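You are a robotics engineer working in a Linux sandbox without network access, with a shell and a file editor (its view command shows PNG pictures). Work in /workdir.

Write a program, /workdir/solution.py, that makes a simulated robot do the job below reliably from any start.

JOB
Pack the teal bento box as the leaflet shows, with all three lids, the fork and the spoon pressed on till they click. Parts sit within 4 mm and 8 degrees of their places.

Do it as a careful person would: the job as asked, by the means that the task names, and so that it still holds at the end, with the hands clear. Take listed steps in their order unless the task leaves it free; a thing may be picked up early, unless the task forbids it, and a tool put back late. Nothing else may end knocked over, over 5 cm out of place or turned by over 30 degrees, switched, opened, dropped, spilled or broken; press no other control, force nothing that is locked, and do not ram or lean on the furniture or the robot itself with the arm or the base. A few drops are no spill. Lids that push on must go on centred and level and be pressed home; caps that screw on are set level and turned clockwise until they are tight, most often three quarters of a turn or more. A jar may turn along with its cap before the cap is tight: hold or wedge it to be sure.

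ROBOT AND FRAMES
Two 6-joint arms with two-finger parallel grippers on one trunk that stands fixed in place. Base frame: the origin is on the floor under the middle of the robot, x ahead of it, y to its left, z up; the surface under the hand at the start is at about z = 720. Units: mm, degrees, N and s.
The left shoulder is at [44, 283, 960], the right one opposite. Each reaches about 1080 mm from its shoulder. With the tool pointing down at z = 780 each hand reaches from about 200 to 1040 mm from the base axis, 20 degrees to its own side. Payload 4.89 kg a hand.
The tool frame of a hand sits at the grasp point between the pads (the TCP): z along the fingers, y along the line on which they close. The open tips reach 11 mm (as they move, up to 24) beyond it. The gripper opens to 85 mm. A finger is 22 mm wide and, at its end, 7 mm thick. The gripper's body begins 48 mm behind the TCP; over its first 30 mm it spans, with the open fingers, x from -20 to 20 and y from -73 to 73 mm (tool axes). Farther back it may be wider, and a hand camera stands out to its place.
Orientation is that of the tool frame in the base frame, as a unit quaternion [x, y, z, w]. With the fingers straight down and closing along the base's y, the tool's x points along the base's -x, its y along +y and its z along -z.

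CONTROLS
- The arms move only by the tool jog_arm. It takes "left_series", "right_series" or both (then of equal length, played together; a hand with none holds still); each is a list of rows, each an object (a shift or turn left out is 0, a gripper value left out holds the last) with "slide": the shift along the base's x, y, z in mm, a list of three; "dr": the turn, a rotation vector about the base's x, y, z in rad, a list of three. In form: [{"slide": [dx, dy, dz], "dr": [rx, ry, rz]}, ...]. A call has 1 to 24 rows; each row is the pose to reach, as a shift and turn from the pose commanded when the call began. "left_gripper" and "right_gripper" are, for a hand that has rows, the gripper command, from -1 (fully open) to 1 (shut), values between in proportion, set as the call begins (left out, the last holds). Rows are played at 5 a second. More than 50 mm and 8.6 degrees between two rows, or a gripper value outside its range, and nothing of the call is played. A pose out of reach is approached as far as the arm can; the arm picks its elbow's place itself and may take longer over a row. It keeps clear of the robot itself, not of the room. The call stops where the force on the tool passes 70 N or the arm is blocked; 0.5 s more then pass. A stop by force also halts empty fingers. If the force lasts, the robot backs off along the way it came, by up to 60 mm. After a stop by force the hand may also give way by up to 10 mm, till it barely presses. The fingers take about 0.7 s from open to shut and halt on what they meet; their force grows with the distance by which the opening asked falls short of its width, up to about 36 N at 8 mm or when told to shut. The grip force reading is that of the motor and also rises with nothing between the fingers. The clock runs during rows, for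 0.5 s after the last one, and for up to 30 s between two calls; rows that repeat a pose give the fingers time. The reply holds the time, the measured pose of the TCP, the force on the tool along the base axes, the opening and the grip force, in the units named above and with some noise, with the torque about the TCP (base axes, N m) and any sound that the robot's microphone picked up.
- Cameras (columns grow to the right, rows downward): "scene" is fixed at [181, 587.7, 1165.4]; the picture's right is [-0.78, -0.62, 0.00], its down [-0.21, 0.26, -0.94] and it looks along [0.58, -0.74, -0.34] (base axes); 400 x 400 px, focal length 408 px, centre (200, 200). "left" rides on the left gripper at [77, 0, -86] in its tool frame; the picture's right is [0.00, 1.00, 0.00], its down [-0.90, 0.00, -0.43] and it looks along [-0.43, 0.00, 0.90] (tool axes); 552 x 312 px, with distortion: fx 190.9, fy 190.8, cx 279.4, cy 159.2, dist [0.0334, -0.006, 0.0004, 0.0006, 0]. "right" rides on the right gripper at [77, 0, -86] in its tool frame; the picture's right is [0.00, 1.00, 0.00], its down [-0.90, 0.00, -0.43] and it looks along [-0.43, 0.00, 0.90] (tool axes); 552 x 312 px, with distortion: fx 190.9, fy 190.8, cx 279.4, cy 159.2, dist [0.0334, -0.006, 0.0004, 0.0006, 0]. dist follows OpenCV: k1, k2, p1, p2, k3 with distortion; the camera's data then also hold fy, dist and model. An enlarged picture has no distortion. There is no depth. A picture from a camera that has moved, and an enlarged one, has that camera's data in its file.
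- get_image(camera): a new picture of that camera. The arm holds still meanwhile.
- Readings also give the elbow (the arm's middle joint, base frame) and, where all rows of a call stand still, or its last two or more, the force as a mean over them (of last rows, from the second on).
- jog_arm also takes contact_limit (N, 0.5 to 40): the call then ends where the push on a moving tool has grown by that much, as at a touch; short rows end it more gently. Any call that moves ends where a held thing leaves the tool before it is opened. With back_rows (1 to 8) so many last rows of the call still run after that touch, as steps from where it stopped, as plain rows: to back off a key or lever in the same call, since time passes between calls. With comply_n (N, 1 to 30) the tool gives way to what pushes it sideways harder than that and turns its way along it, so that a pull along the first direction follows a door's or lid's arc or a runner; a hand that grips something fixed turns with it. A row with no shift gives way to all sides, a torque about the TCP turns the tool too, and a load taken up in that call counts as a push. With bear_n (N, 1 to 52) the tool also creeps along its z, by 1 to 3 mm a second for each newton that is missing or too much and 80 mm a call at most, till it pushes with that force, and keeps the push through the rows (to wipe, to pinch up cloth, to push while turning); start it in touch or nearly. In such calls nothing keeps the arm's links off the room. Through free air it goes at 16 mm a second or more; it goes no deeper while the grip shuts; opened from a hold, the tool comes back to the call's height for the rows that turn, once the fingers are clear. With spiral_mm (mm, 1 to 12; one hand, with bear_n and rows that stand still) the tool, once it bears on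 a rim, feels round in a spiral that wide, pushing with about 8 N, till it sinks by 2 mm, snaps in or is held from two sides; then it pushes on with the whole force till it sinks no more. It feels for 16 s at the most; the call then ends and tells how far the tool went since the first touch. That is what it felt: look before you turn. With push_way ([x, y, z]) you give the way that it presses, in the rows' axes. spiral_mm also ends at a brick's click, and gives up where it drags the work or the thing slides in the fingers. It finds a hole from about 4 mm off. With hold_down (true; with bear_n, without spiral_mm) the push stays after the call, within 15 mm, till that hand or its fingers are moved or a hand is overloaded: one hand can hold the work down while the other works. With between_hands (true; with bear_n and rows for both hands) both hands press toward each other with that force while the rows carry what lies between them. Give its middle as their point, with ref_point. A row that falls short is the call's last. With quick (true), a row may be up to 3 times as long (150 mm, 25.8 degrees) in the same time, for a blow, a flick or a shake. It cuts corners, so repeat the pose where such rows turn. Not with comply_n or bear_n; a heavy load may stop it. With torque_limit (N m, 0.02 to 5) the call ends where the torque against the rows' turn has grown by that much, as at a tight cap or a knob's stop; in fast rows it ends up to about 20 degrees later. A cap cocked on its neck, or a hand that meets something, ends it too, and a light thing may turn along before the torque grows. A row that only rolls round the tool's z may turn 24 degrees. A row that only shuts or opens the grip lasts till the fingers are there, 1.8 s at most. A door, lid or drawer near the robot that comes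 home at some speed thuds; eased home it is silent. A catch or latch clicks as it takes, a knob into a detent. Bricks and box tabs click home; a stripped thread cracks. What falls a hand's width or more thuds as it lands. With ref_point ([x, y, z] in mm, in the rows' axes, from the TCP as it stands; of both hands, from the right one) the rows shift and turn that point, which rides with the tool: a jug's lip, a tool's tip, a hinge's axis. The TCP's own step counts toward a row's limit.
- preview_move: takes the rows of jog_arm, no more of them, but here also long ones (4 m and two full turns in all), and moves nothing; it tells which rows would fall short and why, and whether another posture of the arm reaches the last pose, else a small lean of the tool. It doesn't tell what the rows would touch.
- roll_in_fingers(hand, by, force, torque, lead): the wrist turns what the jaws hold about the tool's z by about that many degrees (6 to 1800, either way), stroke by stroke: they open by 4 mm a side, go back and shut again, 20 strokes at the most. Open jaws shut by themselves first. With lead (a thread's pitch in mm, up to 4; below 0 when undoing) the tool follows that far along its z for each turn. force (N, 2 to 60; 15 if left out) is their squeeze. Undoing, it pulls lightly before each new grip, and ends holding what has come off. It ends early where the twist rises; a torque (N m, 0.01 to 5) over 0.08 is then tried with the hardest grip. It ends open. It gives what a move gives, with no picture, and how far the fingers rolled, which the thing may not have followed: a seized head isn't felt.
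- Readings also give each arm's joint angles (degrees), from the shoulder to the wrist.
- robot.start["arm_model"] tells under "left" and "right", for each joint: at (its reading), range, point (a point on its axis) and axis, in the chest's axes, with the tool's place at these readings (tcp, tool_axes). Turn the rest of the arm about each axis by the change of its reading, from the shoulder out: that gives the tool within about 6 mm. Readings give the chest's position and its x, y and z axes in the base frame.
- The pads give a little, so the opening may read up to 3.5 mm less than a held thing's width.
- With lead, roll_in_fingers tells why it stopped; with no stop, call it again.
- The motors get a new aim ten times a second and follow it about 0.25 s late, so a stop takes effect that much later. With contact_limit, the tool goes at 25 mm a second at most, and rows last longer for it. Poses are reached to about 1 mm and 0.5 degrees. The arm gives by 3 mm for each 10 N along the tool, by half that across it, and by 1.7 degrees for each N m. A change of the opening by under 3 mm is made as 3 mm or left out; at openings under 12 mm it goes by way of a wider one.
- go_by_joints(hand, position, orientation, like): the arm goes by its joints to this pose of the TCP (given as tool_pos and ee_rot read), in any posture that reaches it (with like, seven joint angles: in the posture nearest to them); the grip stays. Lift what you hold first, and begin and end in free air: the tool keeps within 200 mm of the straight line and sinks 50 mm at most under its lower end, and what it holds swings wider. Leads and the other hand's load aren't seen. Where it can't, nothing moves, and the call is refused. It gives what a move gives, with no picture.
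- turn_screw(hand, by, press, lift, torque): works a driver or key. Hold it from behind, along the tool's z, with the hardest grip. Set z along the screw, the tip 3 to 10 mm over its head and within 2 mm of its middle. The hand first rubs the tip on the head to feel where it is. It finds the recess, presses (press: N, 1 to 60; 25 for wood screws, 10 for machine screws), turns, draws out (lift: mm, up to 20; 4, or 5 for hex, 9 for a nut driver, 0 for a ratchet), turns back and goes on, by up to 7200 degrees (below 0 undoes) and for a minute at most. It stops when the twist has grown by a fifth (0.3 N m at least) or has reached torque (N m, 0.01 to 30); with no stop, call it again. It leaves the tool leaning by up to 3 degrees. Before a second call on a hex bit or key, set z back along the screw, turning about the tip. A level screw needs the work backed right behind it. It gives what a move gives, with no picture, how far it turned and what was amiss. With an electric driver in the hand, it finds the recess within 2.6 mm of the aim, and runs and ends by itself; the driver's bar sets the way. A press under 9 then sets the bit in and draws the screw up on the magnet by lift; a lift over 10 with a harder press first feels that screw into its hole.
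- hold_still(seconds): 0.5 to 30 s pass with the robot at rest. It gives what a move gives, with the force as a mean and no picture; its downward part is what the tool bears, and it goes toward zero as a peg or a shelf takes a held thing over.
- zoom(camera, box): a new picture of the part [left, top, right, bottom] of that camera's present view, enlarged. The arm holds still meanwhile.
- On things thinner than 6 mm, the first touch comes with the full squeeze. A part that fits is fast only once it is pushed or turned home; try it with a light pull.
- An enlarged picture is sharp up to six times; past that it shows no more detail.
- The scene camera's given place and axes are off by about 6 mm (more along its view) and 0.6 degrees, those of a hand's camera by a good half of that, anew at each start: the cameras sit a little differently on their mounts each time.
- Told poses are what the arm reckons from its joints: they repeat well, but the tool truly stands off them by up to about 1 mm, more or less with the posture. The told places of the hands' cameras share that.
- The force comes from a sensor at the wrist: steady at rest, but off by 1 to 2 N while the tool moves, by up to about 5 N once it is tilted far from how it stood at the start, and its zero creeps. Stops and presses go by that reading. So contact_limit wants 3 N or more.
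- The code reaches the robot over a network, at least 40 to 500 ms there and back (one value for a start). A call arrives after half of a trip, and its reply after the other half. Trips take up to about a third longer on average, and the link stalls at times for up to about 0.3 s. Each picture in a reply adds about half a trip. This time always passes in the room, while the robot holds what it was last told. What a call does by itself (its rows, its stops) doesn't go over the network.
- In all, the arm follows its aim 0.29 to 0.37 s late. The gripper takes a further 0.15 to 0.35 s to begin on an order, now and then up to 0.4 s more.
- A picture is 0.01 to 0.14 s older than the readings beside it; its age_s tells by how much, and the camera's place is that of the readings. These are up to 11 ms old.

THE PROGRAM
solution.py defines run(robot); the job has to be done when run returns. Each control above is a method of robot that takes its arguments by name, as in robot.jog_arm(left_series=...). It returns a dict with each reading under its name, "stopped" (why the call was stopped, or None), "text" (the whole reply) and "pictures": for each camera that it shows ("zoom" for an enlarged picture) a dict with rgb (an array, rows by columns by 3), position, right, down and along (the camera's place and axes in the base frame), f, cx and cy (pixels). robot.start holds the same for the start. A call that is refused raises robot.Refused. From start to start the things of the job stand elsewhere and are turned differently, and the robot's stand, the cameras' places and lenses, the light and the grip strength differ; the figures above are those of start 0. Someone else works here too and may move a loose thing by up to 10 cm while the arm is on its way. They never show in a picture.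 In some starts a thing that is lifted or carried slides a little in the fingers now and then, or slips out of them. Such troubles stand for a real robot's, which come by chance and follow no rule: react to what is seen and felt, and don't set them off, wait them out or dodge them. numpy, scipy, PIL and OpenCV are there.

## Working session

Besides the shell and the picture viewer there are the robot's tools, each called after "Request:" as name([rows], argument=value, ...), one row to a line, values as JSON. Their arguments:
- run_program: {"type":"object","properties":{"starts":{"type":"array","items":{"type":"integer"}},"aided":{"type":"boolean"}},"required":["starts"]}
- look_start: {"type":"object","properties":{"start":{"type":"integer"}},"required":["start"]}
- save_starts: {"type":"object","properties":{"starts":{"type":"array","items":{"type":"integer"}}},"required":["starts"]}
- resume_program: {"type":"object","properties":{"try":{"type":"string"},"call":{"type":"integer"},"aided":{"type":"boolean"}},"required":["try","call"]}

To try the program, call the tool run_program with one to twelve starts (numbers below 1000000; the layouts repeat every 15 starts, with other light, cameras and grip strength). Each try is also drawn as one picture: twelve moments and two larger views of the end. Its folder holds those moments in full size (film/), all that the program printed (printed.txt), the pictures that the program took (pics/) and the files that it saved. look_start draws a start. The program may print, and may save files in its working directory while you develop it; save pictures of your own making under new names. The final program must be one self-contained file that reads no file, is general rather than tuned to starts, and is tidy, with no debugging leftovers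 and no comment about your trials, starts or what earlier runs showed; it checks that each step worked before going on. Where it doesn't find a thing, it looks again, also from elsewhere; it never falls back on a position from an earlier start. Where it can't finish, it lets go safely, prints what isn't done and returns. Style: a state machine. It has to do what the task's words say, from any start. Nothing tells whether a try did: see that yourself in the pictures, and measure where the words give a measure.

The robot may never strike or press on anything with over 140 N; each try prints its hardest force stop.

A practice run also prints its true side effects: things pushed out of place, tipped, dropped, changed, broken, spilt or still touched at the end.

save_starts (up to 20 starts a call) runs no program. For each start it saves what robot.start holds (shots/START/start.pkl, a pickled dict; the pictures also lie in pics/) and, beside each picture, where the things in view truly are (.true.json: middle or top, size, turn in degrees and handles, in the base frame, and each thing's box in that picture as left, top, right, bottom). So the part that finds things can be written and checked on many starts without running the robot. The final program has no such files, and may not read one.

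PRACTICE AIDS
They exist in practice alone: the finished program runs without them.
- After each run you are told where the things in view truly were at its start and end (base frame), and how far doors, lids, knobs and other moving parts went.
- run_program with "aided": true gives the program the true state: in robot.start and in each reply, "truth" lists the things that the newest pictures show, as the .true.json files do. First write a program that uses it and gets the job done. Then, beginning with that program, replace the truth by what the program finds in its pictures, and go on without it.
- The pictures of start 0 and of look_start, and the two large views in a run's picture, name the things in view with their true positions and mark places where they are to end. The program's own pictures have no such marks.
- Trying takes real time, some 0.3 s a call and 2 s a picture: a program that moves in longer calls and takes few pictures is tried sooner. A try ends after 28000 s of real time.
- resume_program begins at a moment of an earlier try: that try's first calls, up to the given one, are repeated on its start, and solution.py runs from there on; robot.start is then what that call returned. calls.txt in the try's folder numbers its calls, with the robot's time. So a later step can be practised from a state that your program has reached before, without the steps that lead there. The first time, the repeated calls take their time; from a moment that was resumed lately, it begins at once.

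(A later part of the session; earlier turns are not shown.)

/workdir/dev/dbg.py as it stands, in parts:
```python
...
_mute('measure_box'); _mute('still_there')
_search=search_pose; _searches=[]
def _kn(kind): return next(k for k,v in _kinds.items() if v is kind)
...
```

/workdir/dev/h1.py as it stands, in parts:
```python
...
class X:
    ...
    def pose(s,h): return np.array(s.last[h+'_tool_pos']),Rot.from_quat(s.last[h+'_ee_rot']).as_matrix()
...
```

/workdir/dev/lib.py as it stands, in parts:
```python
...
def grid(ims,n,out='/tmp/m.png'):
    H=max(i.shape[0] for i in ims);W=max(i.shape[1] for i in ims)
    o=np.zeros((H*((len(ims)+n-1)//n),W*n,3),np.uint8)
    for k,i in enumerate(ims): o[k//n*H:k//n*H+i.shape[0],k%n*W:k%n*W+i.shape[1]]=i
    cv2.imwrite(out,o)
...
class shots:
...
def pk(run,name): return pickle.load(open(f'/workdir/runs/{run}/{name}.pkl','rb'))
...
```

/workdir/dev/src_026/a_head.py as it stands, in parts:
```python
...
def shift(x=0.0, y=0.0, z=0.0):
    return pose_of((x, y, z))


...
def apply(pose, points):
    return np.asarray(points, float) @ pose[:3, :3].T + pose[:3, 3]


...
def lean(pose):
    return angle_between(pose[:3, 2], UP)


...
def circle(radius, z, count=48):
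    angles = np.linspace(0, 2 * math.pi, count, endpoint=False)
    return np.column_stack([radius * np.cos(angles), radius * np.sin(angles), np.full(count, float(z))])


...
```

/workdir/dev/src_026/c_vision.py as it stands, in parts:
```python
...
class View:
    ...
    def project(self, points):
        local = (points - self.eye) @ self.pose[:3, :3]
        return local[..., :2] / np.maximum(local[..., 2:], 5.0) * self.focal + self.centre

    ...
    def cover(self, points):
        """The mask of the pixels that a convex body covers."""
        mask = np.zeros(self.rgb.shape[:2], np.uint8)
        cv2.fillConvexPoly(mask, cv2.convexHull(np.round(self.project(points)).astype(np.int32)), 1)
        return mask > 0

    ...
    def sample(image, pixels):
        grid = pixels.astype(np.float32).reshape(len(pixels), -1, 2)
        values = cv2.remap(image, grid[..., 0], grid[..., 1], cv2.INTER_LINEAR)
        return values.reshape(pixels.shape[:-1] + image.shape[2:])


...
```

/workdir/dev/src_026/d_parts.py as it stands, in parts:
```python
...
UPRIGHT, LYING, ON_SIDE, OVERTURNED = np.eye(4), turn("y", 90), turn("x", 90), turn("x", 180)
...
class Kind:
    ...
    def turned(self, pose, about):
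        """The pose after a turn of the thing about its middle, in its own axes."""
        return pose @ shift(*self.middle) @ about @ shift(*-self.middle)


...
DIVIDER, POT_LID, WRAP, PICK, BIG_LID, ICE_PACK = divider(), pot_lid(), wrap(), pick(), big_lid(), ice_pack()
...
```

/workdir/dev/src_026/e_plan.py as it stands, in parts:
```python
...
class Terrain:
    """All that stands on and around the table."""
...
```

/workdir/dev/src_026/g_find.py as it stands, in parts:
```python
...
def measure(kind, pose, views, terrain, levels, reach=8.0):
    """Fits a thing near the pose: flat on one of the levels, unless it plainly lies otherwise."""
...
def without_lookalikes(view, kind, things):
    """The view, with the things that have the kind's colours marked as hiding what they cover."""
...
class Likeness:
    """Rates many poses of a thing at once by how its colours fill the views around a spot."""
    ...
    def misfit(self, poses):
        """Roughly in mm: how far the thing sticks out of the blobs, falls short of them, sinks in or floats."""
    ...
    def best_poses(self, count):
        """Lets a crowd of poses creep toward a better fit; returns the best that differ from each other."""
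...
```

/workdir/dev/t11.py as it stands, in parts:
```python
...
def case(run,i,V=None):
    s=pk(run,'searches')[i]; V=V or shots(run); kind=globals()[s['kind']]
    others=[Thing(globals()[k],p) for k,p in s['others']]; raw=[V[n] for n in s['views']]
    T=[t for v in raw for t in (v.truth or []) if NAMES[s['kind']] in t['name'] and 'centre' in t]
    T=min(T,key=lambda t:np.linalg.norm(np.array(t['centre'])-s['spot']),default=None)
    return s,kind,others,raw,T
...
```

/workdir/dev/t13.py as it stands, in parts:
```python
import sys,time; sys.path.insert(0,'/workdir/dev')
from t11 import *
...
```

```bash
cd /workdir && cat dev/lib.py | head -50; for s in 204 205 206 210 207; do echo "== $s"; grep -E "=====|!!|INJECT|DRAG|examined" runs/026_start$s/log.txt | sed -E 's/ +/ /g; s/ TRUE [a-z ]+/ T/' | cut -c1-130 | uniq -f1 | tail -n 9; done
```

```text
import pickle,sys,numpy as np,cv2
np.set_printoptions(precision=2,suppress=True,linewidth=160)
import glob
for _f in sorted(glob.glob('/workdir/src/[a-y]_*.py')): exec(compile(open(_f).read(),_f,'exec'))
def load(run): return pickle.load(open(f'/workdir/runs/{run}/pics.pkl','rb'))
def draw(view,outline,pose,reach=2,s=1):
    im=(np.clip(view.rgb,0,1)*255).astype('u1')[...,::-1].copy()
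    im[view.clear<1]=im[view.clear<1]//2+np.array([60,0,60],'u1')
    im=cv2.resize(im,None,fx=s,fy=s)
    sp,_,_=outline_points(outline,pose,view)
    for u in view.project(apply(pose,sp)): cv2.circle(im,tuple(int(round((a+.5)*s-.5)) for a in u),0,(255,255,255),1+(s>1))
    e=find_edges(outline,pose,view,reach)
    for u in e['pixels']: cv2.circle(im,tuple(int(round((a+.5)*s-.5)) for a in u),0,(0,0,0),1)
    return im
def grid(ims,n,out='/tmp/m.png'):
    H=max(i.shape[0] for i in ims);W=max(i.shape[1] for i in ims)
    o=np.zeros((H*((len(ims)+n-1)//n),W*n,3),np.uint8)
    for k,i in enumerate(ims): o[k//n*H:k//n*H+i.shape[0],k%n*W:k%n*W+i.shape[1]]=i
    cv2.imwrite(out,o)
def mortho(view,pose,xr,yr,s=4,grid=10):
    import ortho
    p=dict(position=view.eye,right=view.pose[:3,0],down=view.pose[:3,1],along=view.pose[:3,2],f=view.focal,cx=view.centre[0]+.5,cy=view.centre[1]+.5,rgb=(np.clip(view.rgb,0,1)*255).astype('u1'))
    return ortho.ortho(p,pose[:3,3],pose[:3,0],pose[:3,1],xr,yr,s,grid)
def shapefit(mk,shape0,sspread,pose0,pspread,views,mount=None,reaches=(10,6,3,1.5,1,1),mspread=None):
    """fit shape params + pose (+ mount); outline points are re-linearised via the shape's numeric derivative"""
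    ns=len(shape0); x=np.r_[np.zeros(6),shape0,mount if mount is not None else []]
    prior=np.r_[np.zeros(6),shape0,np.zeros(6) if mount is not None else []]
    sp=np.r_[pspread,sspread,([4,4,4,.01,.01,.01] if mspread is None else mspread) if mount is not None else []]
    for reach in reaches:
        if mount is not None:
            for v in views: v.set_mount(x[-6:])
        o=mk(*x[6:6+ns]); pose=nudged(pose0,x[:6])
        E=[find_edges(o,pose,v,reach) for v in views]
        V0=np.vstack(list(o.bodies)+list(o.loops)); D=[]
        for k in range(ns):
            y=x[6:6+ns].copy(); y[k]+=1e-3; o2=mk(*y); D.append((np.vstack(list(o2.bodies)+list(o2.loops))-V0)/1e-3)
        DE=[]
        for e in E:
            d=np.linalg.norm(e['spots'][:,None]-V0,axis=2)
            # on a segment between two vertices: find the pair
            W=np.zeros_like(d)
            for i in range(len(d)):
                c=np.argsort(d[i])[:min(len(V0),250)]; a=c[0]
                u=V0[c]-V0[a]; L=np.linalg.norm(u,axis=1)+1e-9; t=np.clip(u@(e['spots'][i]-V0[a])/L**2,0,1)
                r=np.linalg.norm(V0[a]+t[:,None]*u-e['spots'][i],axis=1); j=np.argmin(r)
                W[i,a]+=1-t[j]; W[i,c[j]]+=t[j]
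            DE.append(np.array([W@dk for dk in D]).reshape(ns,len(d),3))
        x0=x.copy()
        def err(x):
            out=[]
== 204
 481 !! Blocked('injected: the held thing left the tool')
 514 examined pick judge [917.9 66.2 744.8] lean 116 T[918.0, 67.0, 745.0] 115 118.0
 522 DRAG pick R cost inf way [-12. 0. 0.] from [917.9 66.2 744.8] tilt 32
 539 examined pick judge [911.4 67.7 739.2] lean 90 T[911.0, 68.0, 739.0] 88 123.0
 577 examined pick judge [911.3 67.7 738.9] lean 90 T[911.0, 68.0, 739.0] 88 123.0
 607 examined pick judge [911.4 67.7 738.9] lean 90 T[911.0, 68.0, 739.0] 88 123.0
 633 examined pick survey [1051.1 -158.1 779.3] lean 0 T[936.0, -105.0, 760.0] 0 173.0
 660 examined pick judge [911.3 67.6 738.9] lean 90 T[911.0, 68.0, 739.0] 88 123.0
 690 examined pick judge [911.3 67.8 738.8] lean 90 T[911.0, 68.0, 739.0] 88 123.0
== 205
 353 examined tofu pot survey [826.8 -19.7 740. ] lean 0 T[858.0, -35.0, 750.0] 173 12.0
 382 examined tofu pot survey [855.4 -34.7 748.3] lean 2 T[858.0, -35.0, 750.0] 173 12.0
 409 examined tofu pot survey [622.8 -98.2 756.6] lean 0 T[631.0, -93.0, 739.0] 19 61.0
 434 examined tofu pot survey [857.2 -34.3 748.2] lean 3 T[858.0, -35.0, 750.0] 173 12.0
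 464 examined tofu pot survey [859. -35.4 745.7] lean 8 T[858.0, -35.0, 750.0] 173 12.0
 493 examined tofu pot survey [856.4 -33.7 746.2] lean 3 T[858.0, -35.0, 750.0] 173 12.0
 522 examined tofu pot survey [858.1 -34.5 745. ] lean 4 T[858.0, -35.0, 750.0] 173 12.0
 550 examined tofu pot survey [856.5 -34.4 749.7] lean 5 T[858.0, -35.0, 750.0] 173 12.0
 580 examined tofu pot survey [858.5 -34.6 745.9] lean 4 T[858.0, -35.0, 750.0] 173 12.0
== 206
 686 examined spoon judge [ 792.1 -165.1 737.4] lean 55 T[793.0, -166.0, 737.0] 54 -75.0
 686 DRAG spoon R cost inf way [-15. -26. 0.] from [ 792.1 -165.1 737.4] tilt 8
 699 examined spoon judge [ 800.2 -163.3 733.5] lean 0 T[801.0, -165.0, 733.0] 0 -78.0
 699 DRAG spoon R cost 6.8 way [-31.2 -18. 0. ] from [ 800.2 -163.3 733.5] tilt 8
 712 examined spoon judge [ 800.5 -163.8 733.5] lean 0 T[801.0, -165.0, 733.0] 0 -78.0
 712 DRAG spoon R cost 5.5 way [-41.6 -24. 0. ] from [ 800.5 -163.8 733.5] tilt 8
 725 examined spoon judge [ 800.5 -163.7 733.5] lean 0 T[801.0, -165.0, 733.0] 0 -79.0
 725 DRAG spoon R cost 6.9 way [-31.2 -18. 0. ] from [ 800.5 -163.7 733.5] tilt 8
 738 examined spoon judge [ 800.6 -163.7 733.5] lean 0 T[801.0, -165.0, 733.0] 0 -79.0
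== 210
 210 examined pot lid judge [ 801.1 -204.8 759.5] lean 61 T[801.0, -205.0, 759.0] 61 15.0
 218 DRAG pot lid R cost 1.5 way [ 0. 24. 0.] from [ 801.1 -204.8 759.5] tilt 0
 231 examined pot lid judge [ 798.3 -173.8 743.6] lean 0 T[798.0, -174.0, 742.0] 180 -24.0
 239 ===== pepper pot's lid try 6 R cost 7.4 w 53.6 room 13.9 tilt 0 0 [ 798.3 -173.8 743.6]
 249 !! Blocked('the pot lid did not enter its seat')
 403 ===== pepper pot's lid try 7 R cost 8.7 w 53.6 room 14.0 tilt 0 0 [709.1 93.1 736. ]
 412 !! Blocked('the pot lid did not enter its seat')
 566 ===== pepper pot's lid try 8 R cost 12.1 w 53.6 room 14.0 tilt 0 0 [713.9 86.2 734.3]
 576 !! Blocked('the pot lid did not enter its seat')
== 207
 777 INJECT ice pack f 0.77 [846.5 -29.7 825.5] box [48.8 0.2 96.4]
 778 !! Blocked('injected: the held thing left the tool')
 808 examined ice pack judge [846.8 -29.6 801.8] lean 0 T[847.0, -30.0, 802.0] 0 90.0
 818 ===== ice pack try 3 R cost 5.3 w 46 room 10.9 tilt 0 0 [847. -29.9 802.1]
 826 !! Blocked('the ice pack met something on its way down')
 899 ===== ice pack try 4 R cost 4.7 w 46 room 14.0 tilt 0 0 [656.8 154.8 738. ]
 906 !! Blocked('the ice pack met something on its way down')
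 979 ===== ice pack try 5 R cost 4.7 w 46 room 14.0 tilt 0 0 [ 813. -216.7 738. ]
 986 !! Blocked('the ice pack met something on its way down')
```

```bash
cd /workdir; cat > /tmp/v1.py <<'E'
import sys; sys.path.insert(0,'/workdir/dev')
from lib import *
ims=[]
for run,call in (('026_start205',434),('026_start210',231),('026_start204',577)):
    s=min(pk(run,'searches'),key=lambda s:abs(s['call']-call)); V=shots(run); print(run,pk(run,'searches').index(s) if 0 else [i for i,x in enumerate(pk(run,'searches')) if x['call']==s['call']],s['views'])
    for n in s['views'][:3]: ims.append(cv2.resize((np.clip(V[n].rgb,0,1)*255).astype('u1')[...,::-1],None,fx=.8,fy=.8))
grid(ims,3)
E
python /tmp/v1.py; grep -E "INJECT|big lid" runs/026_start207/log.txt | sed -E 's/ +/ /g' | cut -c1-170 | tail -12
```

```text
026_start205 [8] [156, 157, 158, 159]
026_start210 [3] [73, 74, 75, 76]
026_start204 [7] [187, 188, 189, 190]
 718 undone ['big lid', 'ice pack', 'fork']
 718 judged big lid [244.3 -42.6 168.3] False -> choose
 718 DRAG big lid R cost inf way [ 0. -48. 0.] from [ 831.1 -271.4 746.5] tilt 0
 718 -> drag big lid
 733 examined big lid judge [ 834.2 -274.4 746.6] lean 0 TRUE green bento lid [834.0, -275.0, 746.0] 0 -78.0
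 733 judged big lid [247.3 -42.7 167.9] False -> choose
 744 undone ['big lid', 'ice pack', 'fork']
 744 judged big lid [247.3 -42.7 167.9] False -> choose
 746 ===== big lid try 8 R cost 2.9 w 12 room 14.0 tilt 0 0 [ 834.2 -274.4 746.6]
 761 judged big lid [ 0.5 -0. 0.2] False -> press
 769 judged big lid [ 0. -1.5 0. ] True -> choose
 777 INJECT ice pack f 0.77 [846.5 -29.7 825.5] box [48.8 0.2 96.4]
```

View /tmp/m.png

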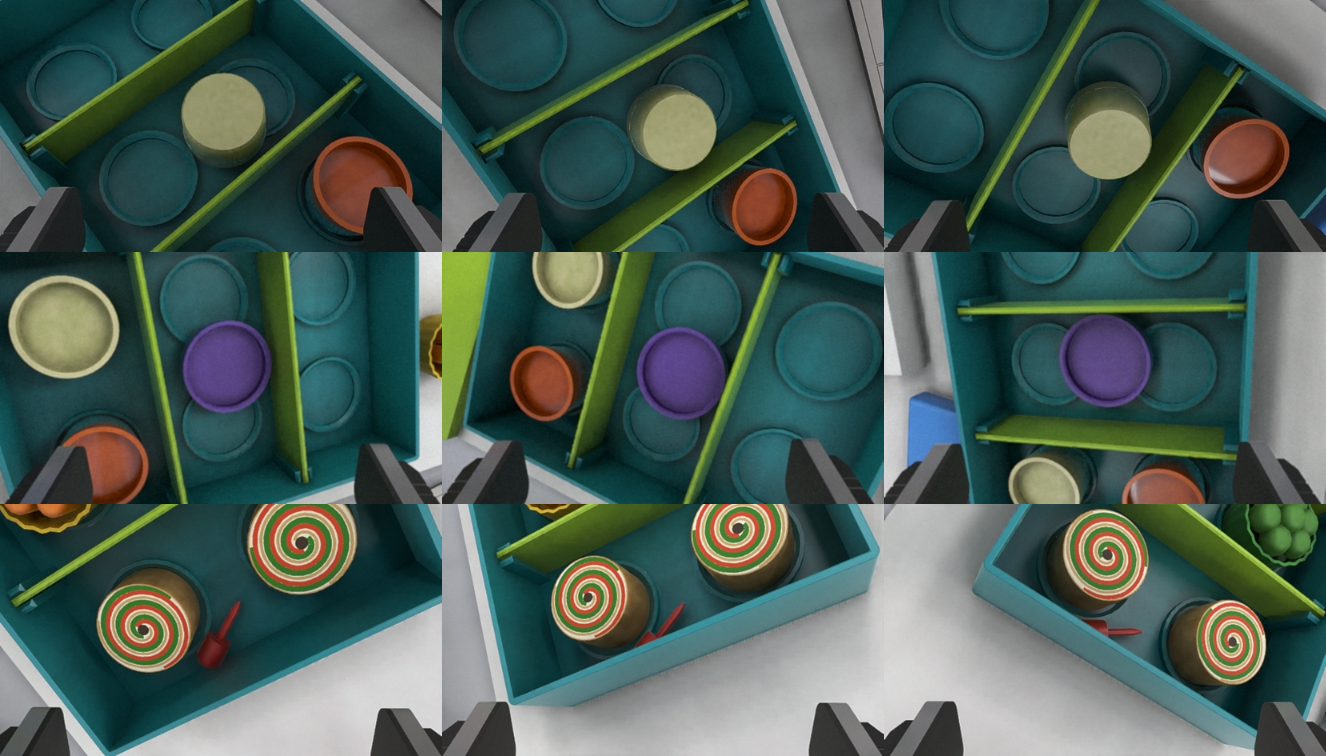

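```bash
cd /workdir && grep -E "INJECT|big lid|search#" runs/026_start207/log.txt | sed -E 's/ +/ /g' | cut -c1-150 | awk '$1>540 && $1<720' | grep -vE "undone|-> drag|judged" ; cat > /tmp/s1.py <<'E'
import sys; sys.path.insert(0,'/workdir/dev')
from t11 import *
for a in sys.argv[1:]:
    run,i=a.split(':'); s,kind,others,raw,T=case(run,int(i))
    views=[without_lookalikes(v,kind,others) for v in raw]; terrain=Terrain(s['board'],s['box'],others); levels=s['levels']
    L=Likeness(kind,s['spot'],views,terrain)
    starts = [kind.turned(pose, about) for pose in L.best_poses(4) for about in (UPRIGHT, OVERTURNED) if not kind.reversible or (pose @ about)[2, 2] >= 0]
    fits = [measure(kind, start, views, terrain, levels, 4.0) for start in starts]
    print(a,T['centre'],T['tilt'])
    for st,f,m in zip(starts,fits,L.misfit(np.array([f.pose for f in fits]))):
        x=''
        if kind is POT_LID:
            rings = apply(f.pose, [circle(radius, 9.5 * (f.pose[2,2]>0)) for radius in (21.5, 22.5, 23.5, 24.5, 25.3)])
            values = np.hstack([view.sample(view.hsv[..., 2], view.project(rings)) for view in views])
            x='%.3f'%np.median(np.ptp(values, axis=0) / (values.max(axis=0) + 0.01))
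        print('  from %.0f'%lean(st),apply(f.pose,kind.middle),'lean %.0f m %.2f misfit %.2f'%(lean(f.pose),f.match,m),x)
E
python /tmp/s1.py 026_start205:8 026_start210:3
```

```text
 566 ===== big lid try 1 R cost 3.0 w 12 room 14.0 tilt 0 0 [ 829. -309.4 745.5]
 574 INJECT big lid f 0.44 [ 817.2 -205. 809.6] box [ 19.8 -175.1 80.5]
 578 -> survey big lid
 604 search#6 [179, 180, 181, 182] m 0.99 fit#568
 604 examined big lid judge [ 814.6 -183.7 756. ] lean 165 TRUE green bento lid [815.0, -190.0, 779.0] 15 -89.0
 614 DRAG big lid R cost inf way [ 0. -42. 0.] from [ 814. -183.3 755.8] tilt 0
 629 search#7 [187, 188, 189, 190] m 1.00 fit#612
 629 examined big lid judge [ 826.6 -206. 751.2] lean 167 TRUE green bento lid [828.0, -211.0, 775.0] 13 -82.0
 640 DRAG big lid R cost inf way [-21. -36.4 0. ] from [ 826. -205.6 750.9] tilt 0
 655 search#8 [195, 196, 197, 198] m 0.99 fit#670
 655 examined big lid judge [ 827.4 -219.9 749.1] lean 167 TRUE green bento lid [828.0, -225.0, 772.0] 13 -75.0
 666 DRAG big lid R cost inf way [ 0. -48. 0.] from [ 826.7 -219.5 748.8] tilt 0
 681 search#9 [203, 204, 205, 206] m 1.00 fit#729
 681 examined big lid judge [ 830.4 -261.1 747. ] lean 168 TRUE green bento lid [832.0, -266.0, 770.0] 12 -75.0
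 692 DRAG big lid R cost inf way [-12. 0. 0.] from [ 829.6 -260.7 746.8] tilt 0
 707 search#10 [211, 212, 213, 214] m 1.00 fit#801
 707 examined big lid judge [ 831.9 -271.8 746.8] lean 168 TRUE green bento lid [833.0, -277.0, 770.0] 12 -76.0
 718 DRAG big lid R cost inf way [ 0. -48. 0.] from [ 831.1 -271.4 746.5] tilt 0
026_start205:8 [858.0, -35.0, 750.0] 173
  from 89 [857.72 -32.15 752.54] lean 90 m 0.22 misfit 3.84 
  from 91 [857.04 -37.26 752.54] lean 90 m 0.21 misfit 3.76 
  from 91 [856.61 -38.87 752.54] lean 90 m 0.16 misfit 4.63 
  from 89 [857.02 -38.23 752.54] lean 90 m 0.23 misfit 4.74 
  from 88 [852.39 -32.97 752.54] lean 90 m 0.19 misfit 4.92 
  from 92 [857.67 -30.68 743.54] lean 90 m 0.14 misfit 7.49 
  from 73 [857.57 -38.95 752.54] lean 90 m 0.23 misfit 4.59 
  from 107 [861.2  -34.65 743.54] lean 90 m 0.19 misfit 7.58 
026_start210:3 [798.0, -174.0, 742.0] 180
  from 2 [ 798.27 -173.83  743.62] lean 0 m 0.80 misfit 0.51 0.307
  from 178 [ 798.19 -173.78  742.33] lean 180 m 0.56 misfit 0.89 0.293
```

```bash
cd /workdir && sed -n 1,236p src/c_vision.py | grep -v '^$' | sed -n 4,215p
```

```text
# Hue from and to, least and greatest saturation.
COLOURS = {
    "teal": (172, 196, 0.30, 1.1), "blue": (194, 228, 0.32, 1.1), "purple": (240, 285, 0.20, 1.1),
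    "pink": (322, 349, 0.22, 1.1), "red": (348, 371, 0.30, 1.1), "pepper": (9, 20, 0.33, 1.1),
    "orange": (19, 33, 0.50, 1.1), "yellow": (34, 58, 0.55, 1.1), "tofu": (50, 72, 0.12, 0.42),
    "lime": (71, 95, 0.22, 1.1), "green": (95, 140, 0.28, 1.1), "warm": (-5, 125, 0.17, 1.1),
}
DARK = ("dark",)
def ramp(value, middle, width):
    return np.clip((value - middle) / width + 0.5, 0, 1)
def share_of(hsv, colours):
    """How much, from 0 to 1, each pixel is of one of the colours."""
    hue, saturation, value = np.moveaxis(hsv, 2, 0)
    if colours == DARK:
        return np.maximum(ramp(-saturation, -0.33, 0.15) * ramp(-value, -0.52, 0.1), ramp(-value, -0.13, 0.04))
    shares = []
    for low, high, least, most in (COLOURS[colour] for colour in colours):
        off = np.abs((hue - (low + high) / 2 + 180) % 360 - 180)
        shares.append(ramp(-off, (low - high) / 2, 3) * ramp(saturation, least, least / 2) * ramp(-saturation, -most, 0.1))
    return np.minimum(sum(shares), 1) * ramp(value, 0.1, 0.06)
class View:
    """One picture of a hand's camera, taken with the tool at `position`.
    `mount` corrects the camera: a shift and a turn in its own axes, and its focal length.
    """
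    def __init__(self, picture, position, mount, white=np.ones(3)):
        axes = np.column_stack([picture["right"], picture["down"], picture["along"]])
        self.tool = pose_of(position, Rotation.from_matrix(axes).as_matrix() @ CAMERA[:3, :3].T)
        self.told_focal = float(picture["f"])
        self.centre = np.array([picture["cx"], picture["cy"]]) - 0.5
        self.rgb = (np.asarray(picture["rgb"]) / (255.0 * white)).astype(np.float32)
        self.smooth = cv2.GaussianBlur(self.rgb, (0, 0), 0.8)
        self.hsv = cv2.cvtColor(self.smooth, cv2.COLOR_RGB2HSV)
        clipped = ramp(self.smooth * white, 0.975, 0.02) * (self.hsv[..., 1:2] > 0.15)
        self.unclipped = cv2.cvtColor(self.smooth * (1 + 0.22 * clipped.astype(np.float32)), cv2.COLOR_RGB2HSV)
        self.masks = {}
        self.clear = np.ones(self.rgb.shape[:2], np.float32)
        self.set_mount(mount)
    def set_mount(self, mount):
        self.pose = self.tool @ CAMERA @ nudged(np.eye(4), mount)
        self.eye = self.pose[:3, 3]
        self.focal = self.told_focal * (1 + mount[6])
    def depth(self, points):
        return (points - self.eye) @ self.pose[:3, 2]
    def project(self, points):
        local = (points - self.eye) @ self.pose[:3, :3]
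        return local[..., :2] / np.maximum(local[..., 2:], 5.0) * self.focal + self.centre
    def on_level(self, pixels, z):
        flat = (np.atleast_2d(pixels) - self.centre) / self.focal
        rays = np.column_stack([flat, np.ones(len(flat))]) @ self.pose[:3, :3].T
        return self.eye + rays * (z - self.eye[2]) / np.minimum(rays[:, 2:], -1e-3)
    def cover(self, points):
        """The mask of the pixels that a convex body covers."""
        mask = np.zeros(self.rgb.shape[:2], np.uint8)
        cv2.fillConvexPoly(mask, cv2.convexHull(np.round(self.project(points)).astype(np.int32)), 1)
        return mask > 0
    def hide(self, points, margin=0.0):
        """Marks what a convex body hides, and `margin` mm around it."""
        spread = block(*[(-margin, margin)] * 3)
        self.clear[self.cover((points[:, None] + spread).reshape(-1, 3))] = 0
    def mask(self, *colours):
        """How much each pixel is of one of the colours, or would be if the picture were not overexposed."""
        if colours not in self.masks:
            self.masks[colours] = np.maximum(share_of(self.hsv, colours), share_of(self.unclipped, colours))
        return self.masks[colours]
    @staticmethod
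    def sample(image, pixels):
        grid = pixels.astype(np.float32).reshape(len(pixels), -1, 2)
        values = cv2.remap(image, grid[..., 0], grid[..., 1], cv2.INTER_LINEAR)
        return values.reshape(pixels.shape[:-1] + image.shape[2:])
def white_of(rgb):
    """The colour cast of a picture, from its bright and nearly grey pixels."""
    pixels = np.asarray(rgb, float).reshape(-1, 3)
    high, low = pixels.max(axis=1), pixels.min(axis=1)
    grey = pixels[(high - low < 0.28 * high) & (high > 100) & (high < 250)]
    return np.median(grey / grey.mean(axis=1, keepdims=True), axis=0) if len(grey) > 500 else np.ones(3)
# ---------------------------------------------------------------------------------------------
# Fitting outlines
# ---------------------------------------------------------------------------------------------
@dataclass
class Outline:
    """How a thing looks: convex bodies that stand out by colour, and loops drawn on its top.
    Overturned, it shows its `under` loops instead. The `vague` bodies belong to it too, but have no
    edges to go by. `shade` is how much a change of brightness counts as an edge of a body, beside a
    change of colour.
    """
    colours: tuple
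    bodies: list
    loops: tuple = ()
    vague: tuple = ()
    under: tuple = ()
    shade: float = 0.1
def walk(points, pixels, step):
    """Evenly spaced points along a closed convex loop, and their outward normals in the picture."""
    closed = np.vstack([pixels, pixels[:1]])
    edges = np.diff(closed, axis=0)
    lengths = np.linalg.norm(edges, axis=1) + 1e-9
    ends = np.concatenate([[0], np.cumsum(lengths)])
    along = np.linspace(0, ends[-1], int(np.clip(ends[-1] / step, 8, 300)), endpoint=False)
    index = np.searchsorted(ends, along, side="right") - 1
    share = ((along - ends[index]) / lengths[index])[:, None]
    spots = points[index] * (1 - share) + points[(index + 1) % len(points)] * share
    normals = edges[index][:, ::-1] * (1, -1) / lengths[index, None]
    outward = np.sign(np.sum(normals * (pixels[index] - pixels.mean(axis=0)), axis=1))
    return spots, normals * outward[:, None]
def outline_points(outline, pose, view, with_loops=True):
    """The outline's points in the thing's own frame, their normals, and which are silhouette."""
    hulls = []
    for body in [*outline.bodies, *outline.vague]:
        pixels = view.project(apply(pose, body)).astype(np.float32)
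        order = cv2.convexHull(pixels, returnPoints=False)[:, 0]
        hulls.append((body[order], pixels[order]))
    found = []
    for number, (points, pixels) in enumerate(hulls[:len(outline.bodies)]):
        spots, normals = walk(points, pixels, 4.0)
        free = np.ones(len(spots), bool)
        for _, other in hulls[:number] + hulls[number + 1:]:
            free &= np.array([cv2.pointPolygonTest(other, tuple(pixel), True) < -2
                              for pixel in view.project(apply(pose, spots))], bool)
        free[0] |= not free.any()
        found.append((spots[free], normals[free], np.ones(free.sum(), bool)))
    eye = apply(inverse(pose), view.eye)
    loops = [loop for loop in outline.loops if eye[2] > loop[0, 2]] + [loop for loop in outline.under if eye[2] < loop[0, 2]]
    for loop in loops if with_loops else ():
        spots, normals = walk(loop, view.project(apply(pose, loop)), 4.0)
        found.append((spots, normals, np.zeros(len(spots), bool)))
    return [np.concatenate(column) for column in zip(*found)]
def find_edges(outline, pose, view, reach, terrain=None):
    """Seeks the true edge up to `reach` mm beside each outline point that is in plain view."""
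    spots, normals, silhouette = outline_points(outline, pose, view, reach < 2.5)
    world = apply(pose, spots)
    pixels, scale = view.project(world), view.focal / np.maximum(view.depth(world), 5.0)
    span = float(np.clip(reach * np.median(scale), 2.0, 60.0))
    offsets = np.arange(-math.ceil(span) - 3, math.ceil(span) + 3.1, 0.5)
    lines = pixels[:, None] + offsets[:, None] * normals[:, None]
    clear = view.sample(view.clear, lines) > 0.99
    inside = view.sample(view.mask(*outline.colours), lines)
    colour = view.sample(view.smooth, lines)
    colour -= np.where(silhouette, 1 - outline.shade, 0.3)[:, None, None] * colour.mean(axis=2, keepdims=True)
    slope = np.linalg.norm(colour[:, 7:-5] - colour[:, 5:-7], axis=2)
    gate = inside[:, :-12] * (1 - inside[:, 12:] * silhouette[:, None]) * clear[:, :-12] * clear[:, 12:]
    offsets = offsets[6:-6]
    score = np.minimum(slope, 0.02 + 0.2 * slope) * gate * (1 - 0.5 * (offsets / (span + 1)) ** 2)
    best = np.argmax(score, axis=1)
    rows = np.arange(len(best))
    near = np.abs(offsets - offsets[best, None]) <= 1.5
    peak = np.maximum(slope - 0.6 * (slope * near).max(axis=1, keepdims=True), 0) * near + 1e-9 * near
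    offset = (peak * offsets).sum(axis=1) / peak.sum(axis=1)
    seen = clear[:, len(clear[0]) // 2 - 6] & clear[:, len(clear[0]) // 2 + 6]
    if outline.colours != DARK:
        seen &= view.sample(view.hsv, pixels - 3 * normals)[:, 2] > 0.11
    if terrain is not None:
        seen &= terrain.shows(world, view.eye)
    good = seen & (score[rows, best] > 0.006)
    return {"spots": spots[good], "normals": normals[good], "scale": scale[good], "seen": int(seen.sum()),
            "pixels": (pixels + offset[:, None] * normals)[good], "all": len(spots)}
def edge_errors(edges, pose, view):
    """How far, in mm, the outline lies outside the edges that were found."""
    gaps = view.project(apply(pose, edges["spots"])) - edges["pixels"]
    return np.sum(gaps * edges["normals"], axis=1) / edges["scale"]
def solve(errors, start, spread, tolerance, prior=None):
    """Robust least squares; `spread` tells how far each value is expected to lie from the prior."""
    values = np.array(start, float)
    prior = np.zeros(len(values)) if prior is None else prior
    for _ in range(3):
        now = errors(values)
        slopes = np.column_stack([(errors(values + 1e-4 * way) - now) / 1e-4 for way in np.eye(len(values))])
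        weights = 1 / (1 + (now / tolerance) ** 2) ** 2
        normal = slopes.T @ (slopes * weights[:, None]) + np.diag(1 / spread ** 2)
        values -= np.linalg.solve(normal, slopes.T @ (weights * now) + (values - prior) / spread ** 2)
    return values
@dataclass
class Fit:
    """A fitted pose, the share of its visible outline that lies on edges, and the share that is visible."""
    pose: np.ndarray
    match: float
    shown: float
def fit(outline, pose, views, spread, reach, terrain=None, axes=np.eye(3)):
    """Moves the outline onto the edges in the views, from up to `reach` mm off.
    `spread` is how far it is expected to move along and about the `axes`, in mm and degrees.
    """
    def moved(step):
        return nudged(pose, np.concatenate([axes @ step[:3], axes @ step[3:]]))
    def errors(step):
        return np.concatenate([edge_errors(edges, moved(step), view) for edges, view in zip(found, views)])
    spread = np.concatenate([spread[:3], np.radians(spread[3:])]) + 1e-6
    values = np.zeros(6)
    for span in [reach, *np.geomspace(reach, 1.2, 2 + round(math.log2(reach)))]:
        found = [find_edges(outline, moved(values), view, span, terrain) for view in views]
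        values = solve(errors, values, spread, span / 2)
    tolerance = np.maximum(0.6, 1 / np.concatenate([edges["scale"] for edges in found]))
    seen, count = (sum(edges[key] for edges in found) for key in ("seen", "all"))
    return Fit(moved(values), np.sum(np.abs(errors(values)) < tolerance) / max(seen, 20), seen / count)
```

```bash
cd /workdir && cat > /tmp/s2.py <<'E'
import sys; sys.path.insert(0,'/workdir/dev')
from t11 import *
s,kind,others,raw,T=case('026_start205',8)
pose=shift(*T['centre'])@OVERTURNED@shift(*-kind.middle)
for v in raw:
    m=v.cover(apply(pose,kind.points))&~v.cover(apply(pose,circle(23,0)))
    m=cv2.erode(m.astype('u1'),np.ones((5,5)))>0
    print(m.sum(),np.percentile(v.hsv[m],[10,50,90],axis=0).T.tolist() if 0 else np.percentile(v.hsv[m],[10,50,90],axis=0).T.ravel())
    d=[t for t in others if t.kind is DIVIDER][0]; m=cv2.erode(v.cover(apply(d.pose,DIVIDER.points)).astype('u1'),np.ones((5,5)))>0
    print('   div',np.percentile(v.hsv[m],[5,50,95],axis=0).T.ravel())
# ring contrast of upright pot lids in sight views
import random
out=[]
for run in ['024_start%d'%n for n in(44,59,152,111,39,40)]+['026_start%d'%n for n in (200,201,203,208,210,211)]:
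    V=shots(run); seen=set(); r=[]
    for f in pk(run,'fits'):
        if f['kind']=='POT_LID' and f['state'] in('sight','check') and tuple(f['views']) not in seen and f['match']>0.6 and lean(f['pose'])<20:
            seen.add(tuple(f['views'])); views=[V[n] for n in f['views']]
            rings = apply(f['pose'], [circle(radius, 9.5) for radius in (21.5, 22.5, 23.5, 24.5, 25.3)])
            values = np.hstack([view.sample(view.hsv[..., 2], view.project(rings)) for view in views])
            r.append('%.2f'%np.median(np.ptp(values, axis=0) / (values.max(axis=0) + 0.01)))
    print(run,' '.join(r))
E
python /tmp/s2.py
```

```text
1394 [ 81.11 135.21 157.33   0.22   0.31   0.47   0.15   0.21   0.31]
   div [ 78.3   86.4  136.64   0.38   0.59   0.67   0.21   0.37   0.55]
1252 [ 73.22 110.37 141.15   0.18   0.22   0.3    0.23   0.28   0.38]
   div [ 78.86  90.09 114.63   0.51   0.64   0.72   0.15   0.26   0.55]
1404 [ 75.88  97.16 128.2    0.23   0.28   0.39   0.21   0.24   0.29]
   div [ 79.7   91.49 176.73   0.53   0.64   0.75   0.14   0.22   0.51]
650 [ 91.27 118.66 146.11   0.22   0.26   0.38   0.19   0.22   0.28]
   div [ 77.39  80.59 124.78   0.4    0.62   0.68   0.3    0.52   0.63]
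024_start44 0.03 0.05 0.07 0.02 0.05 0.05
024_start59 0.03 0.06 0.06 0.05 0.06
024_start152 0.02 0.05 0.05 0.02 0.05 0.06
024_start111 0.02 0.05 0.07 0.02 0.04 0.06
024_start39 0.02 0.06 0.06 0.03 0.06 0.07
024_start40 0.03 0.06 0.06 0.02 0.05 0.05
026_start200 0.03 0.05 0.07 0.02 0.06 0.06
026_start201 0.02 0.05 0.07 0.02 0.02 0.05 0.05
026_start203 0.03 0.06 0.06 0.02 0.05 0.06
026_start208 0.01 0.04 0.08 0.02 0.04 0.05
026_start210 0.02 0.45 0.43
026_start211 0.02 0.06 0.06 0.02 0.06 0.05
```

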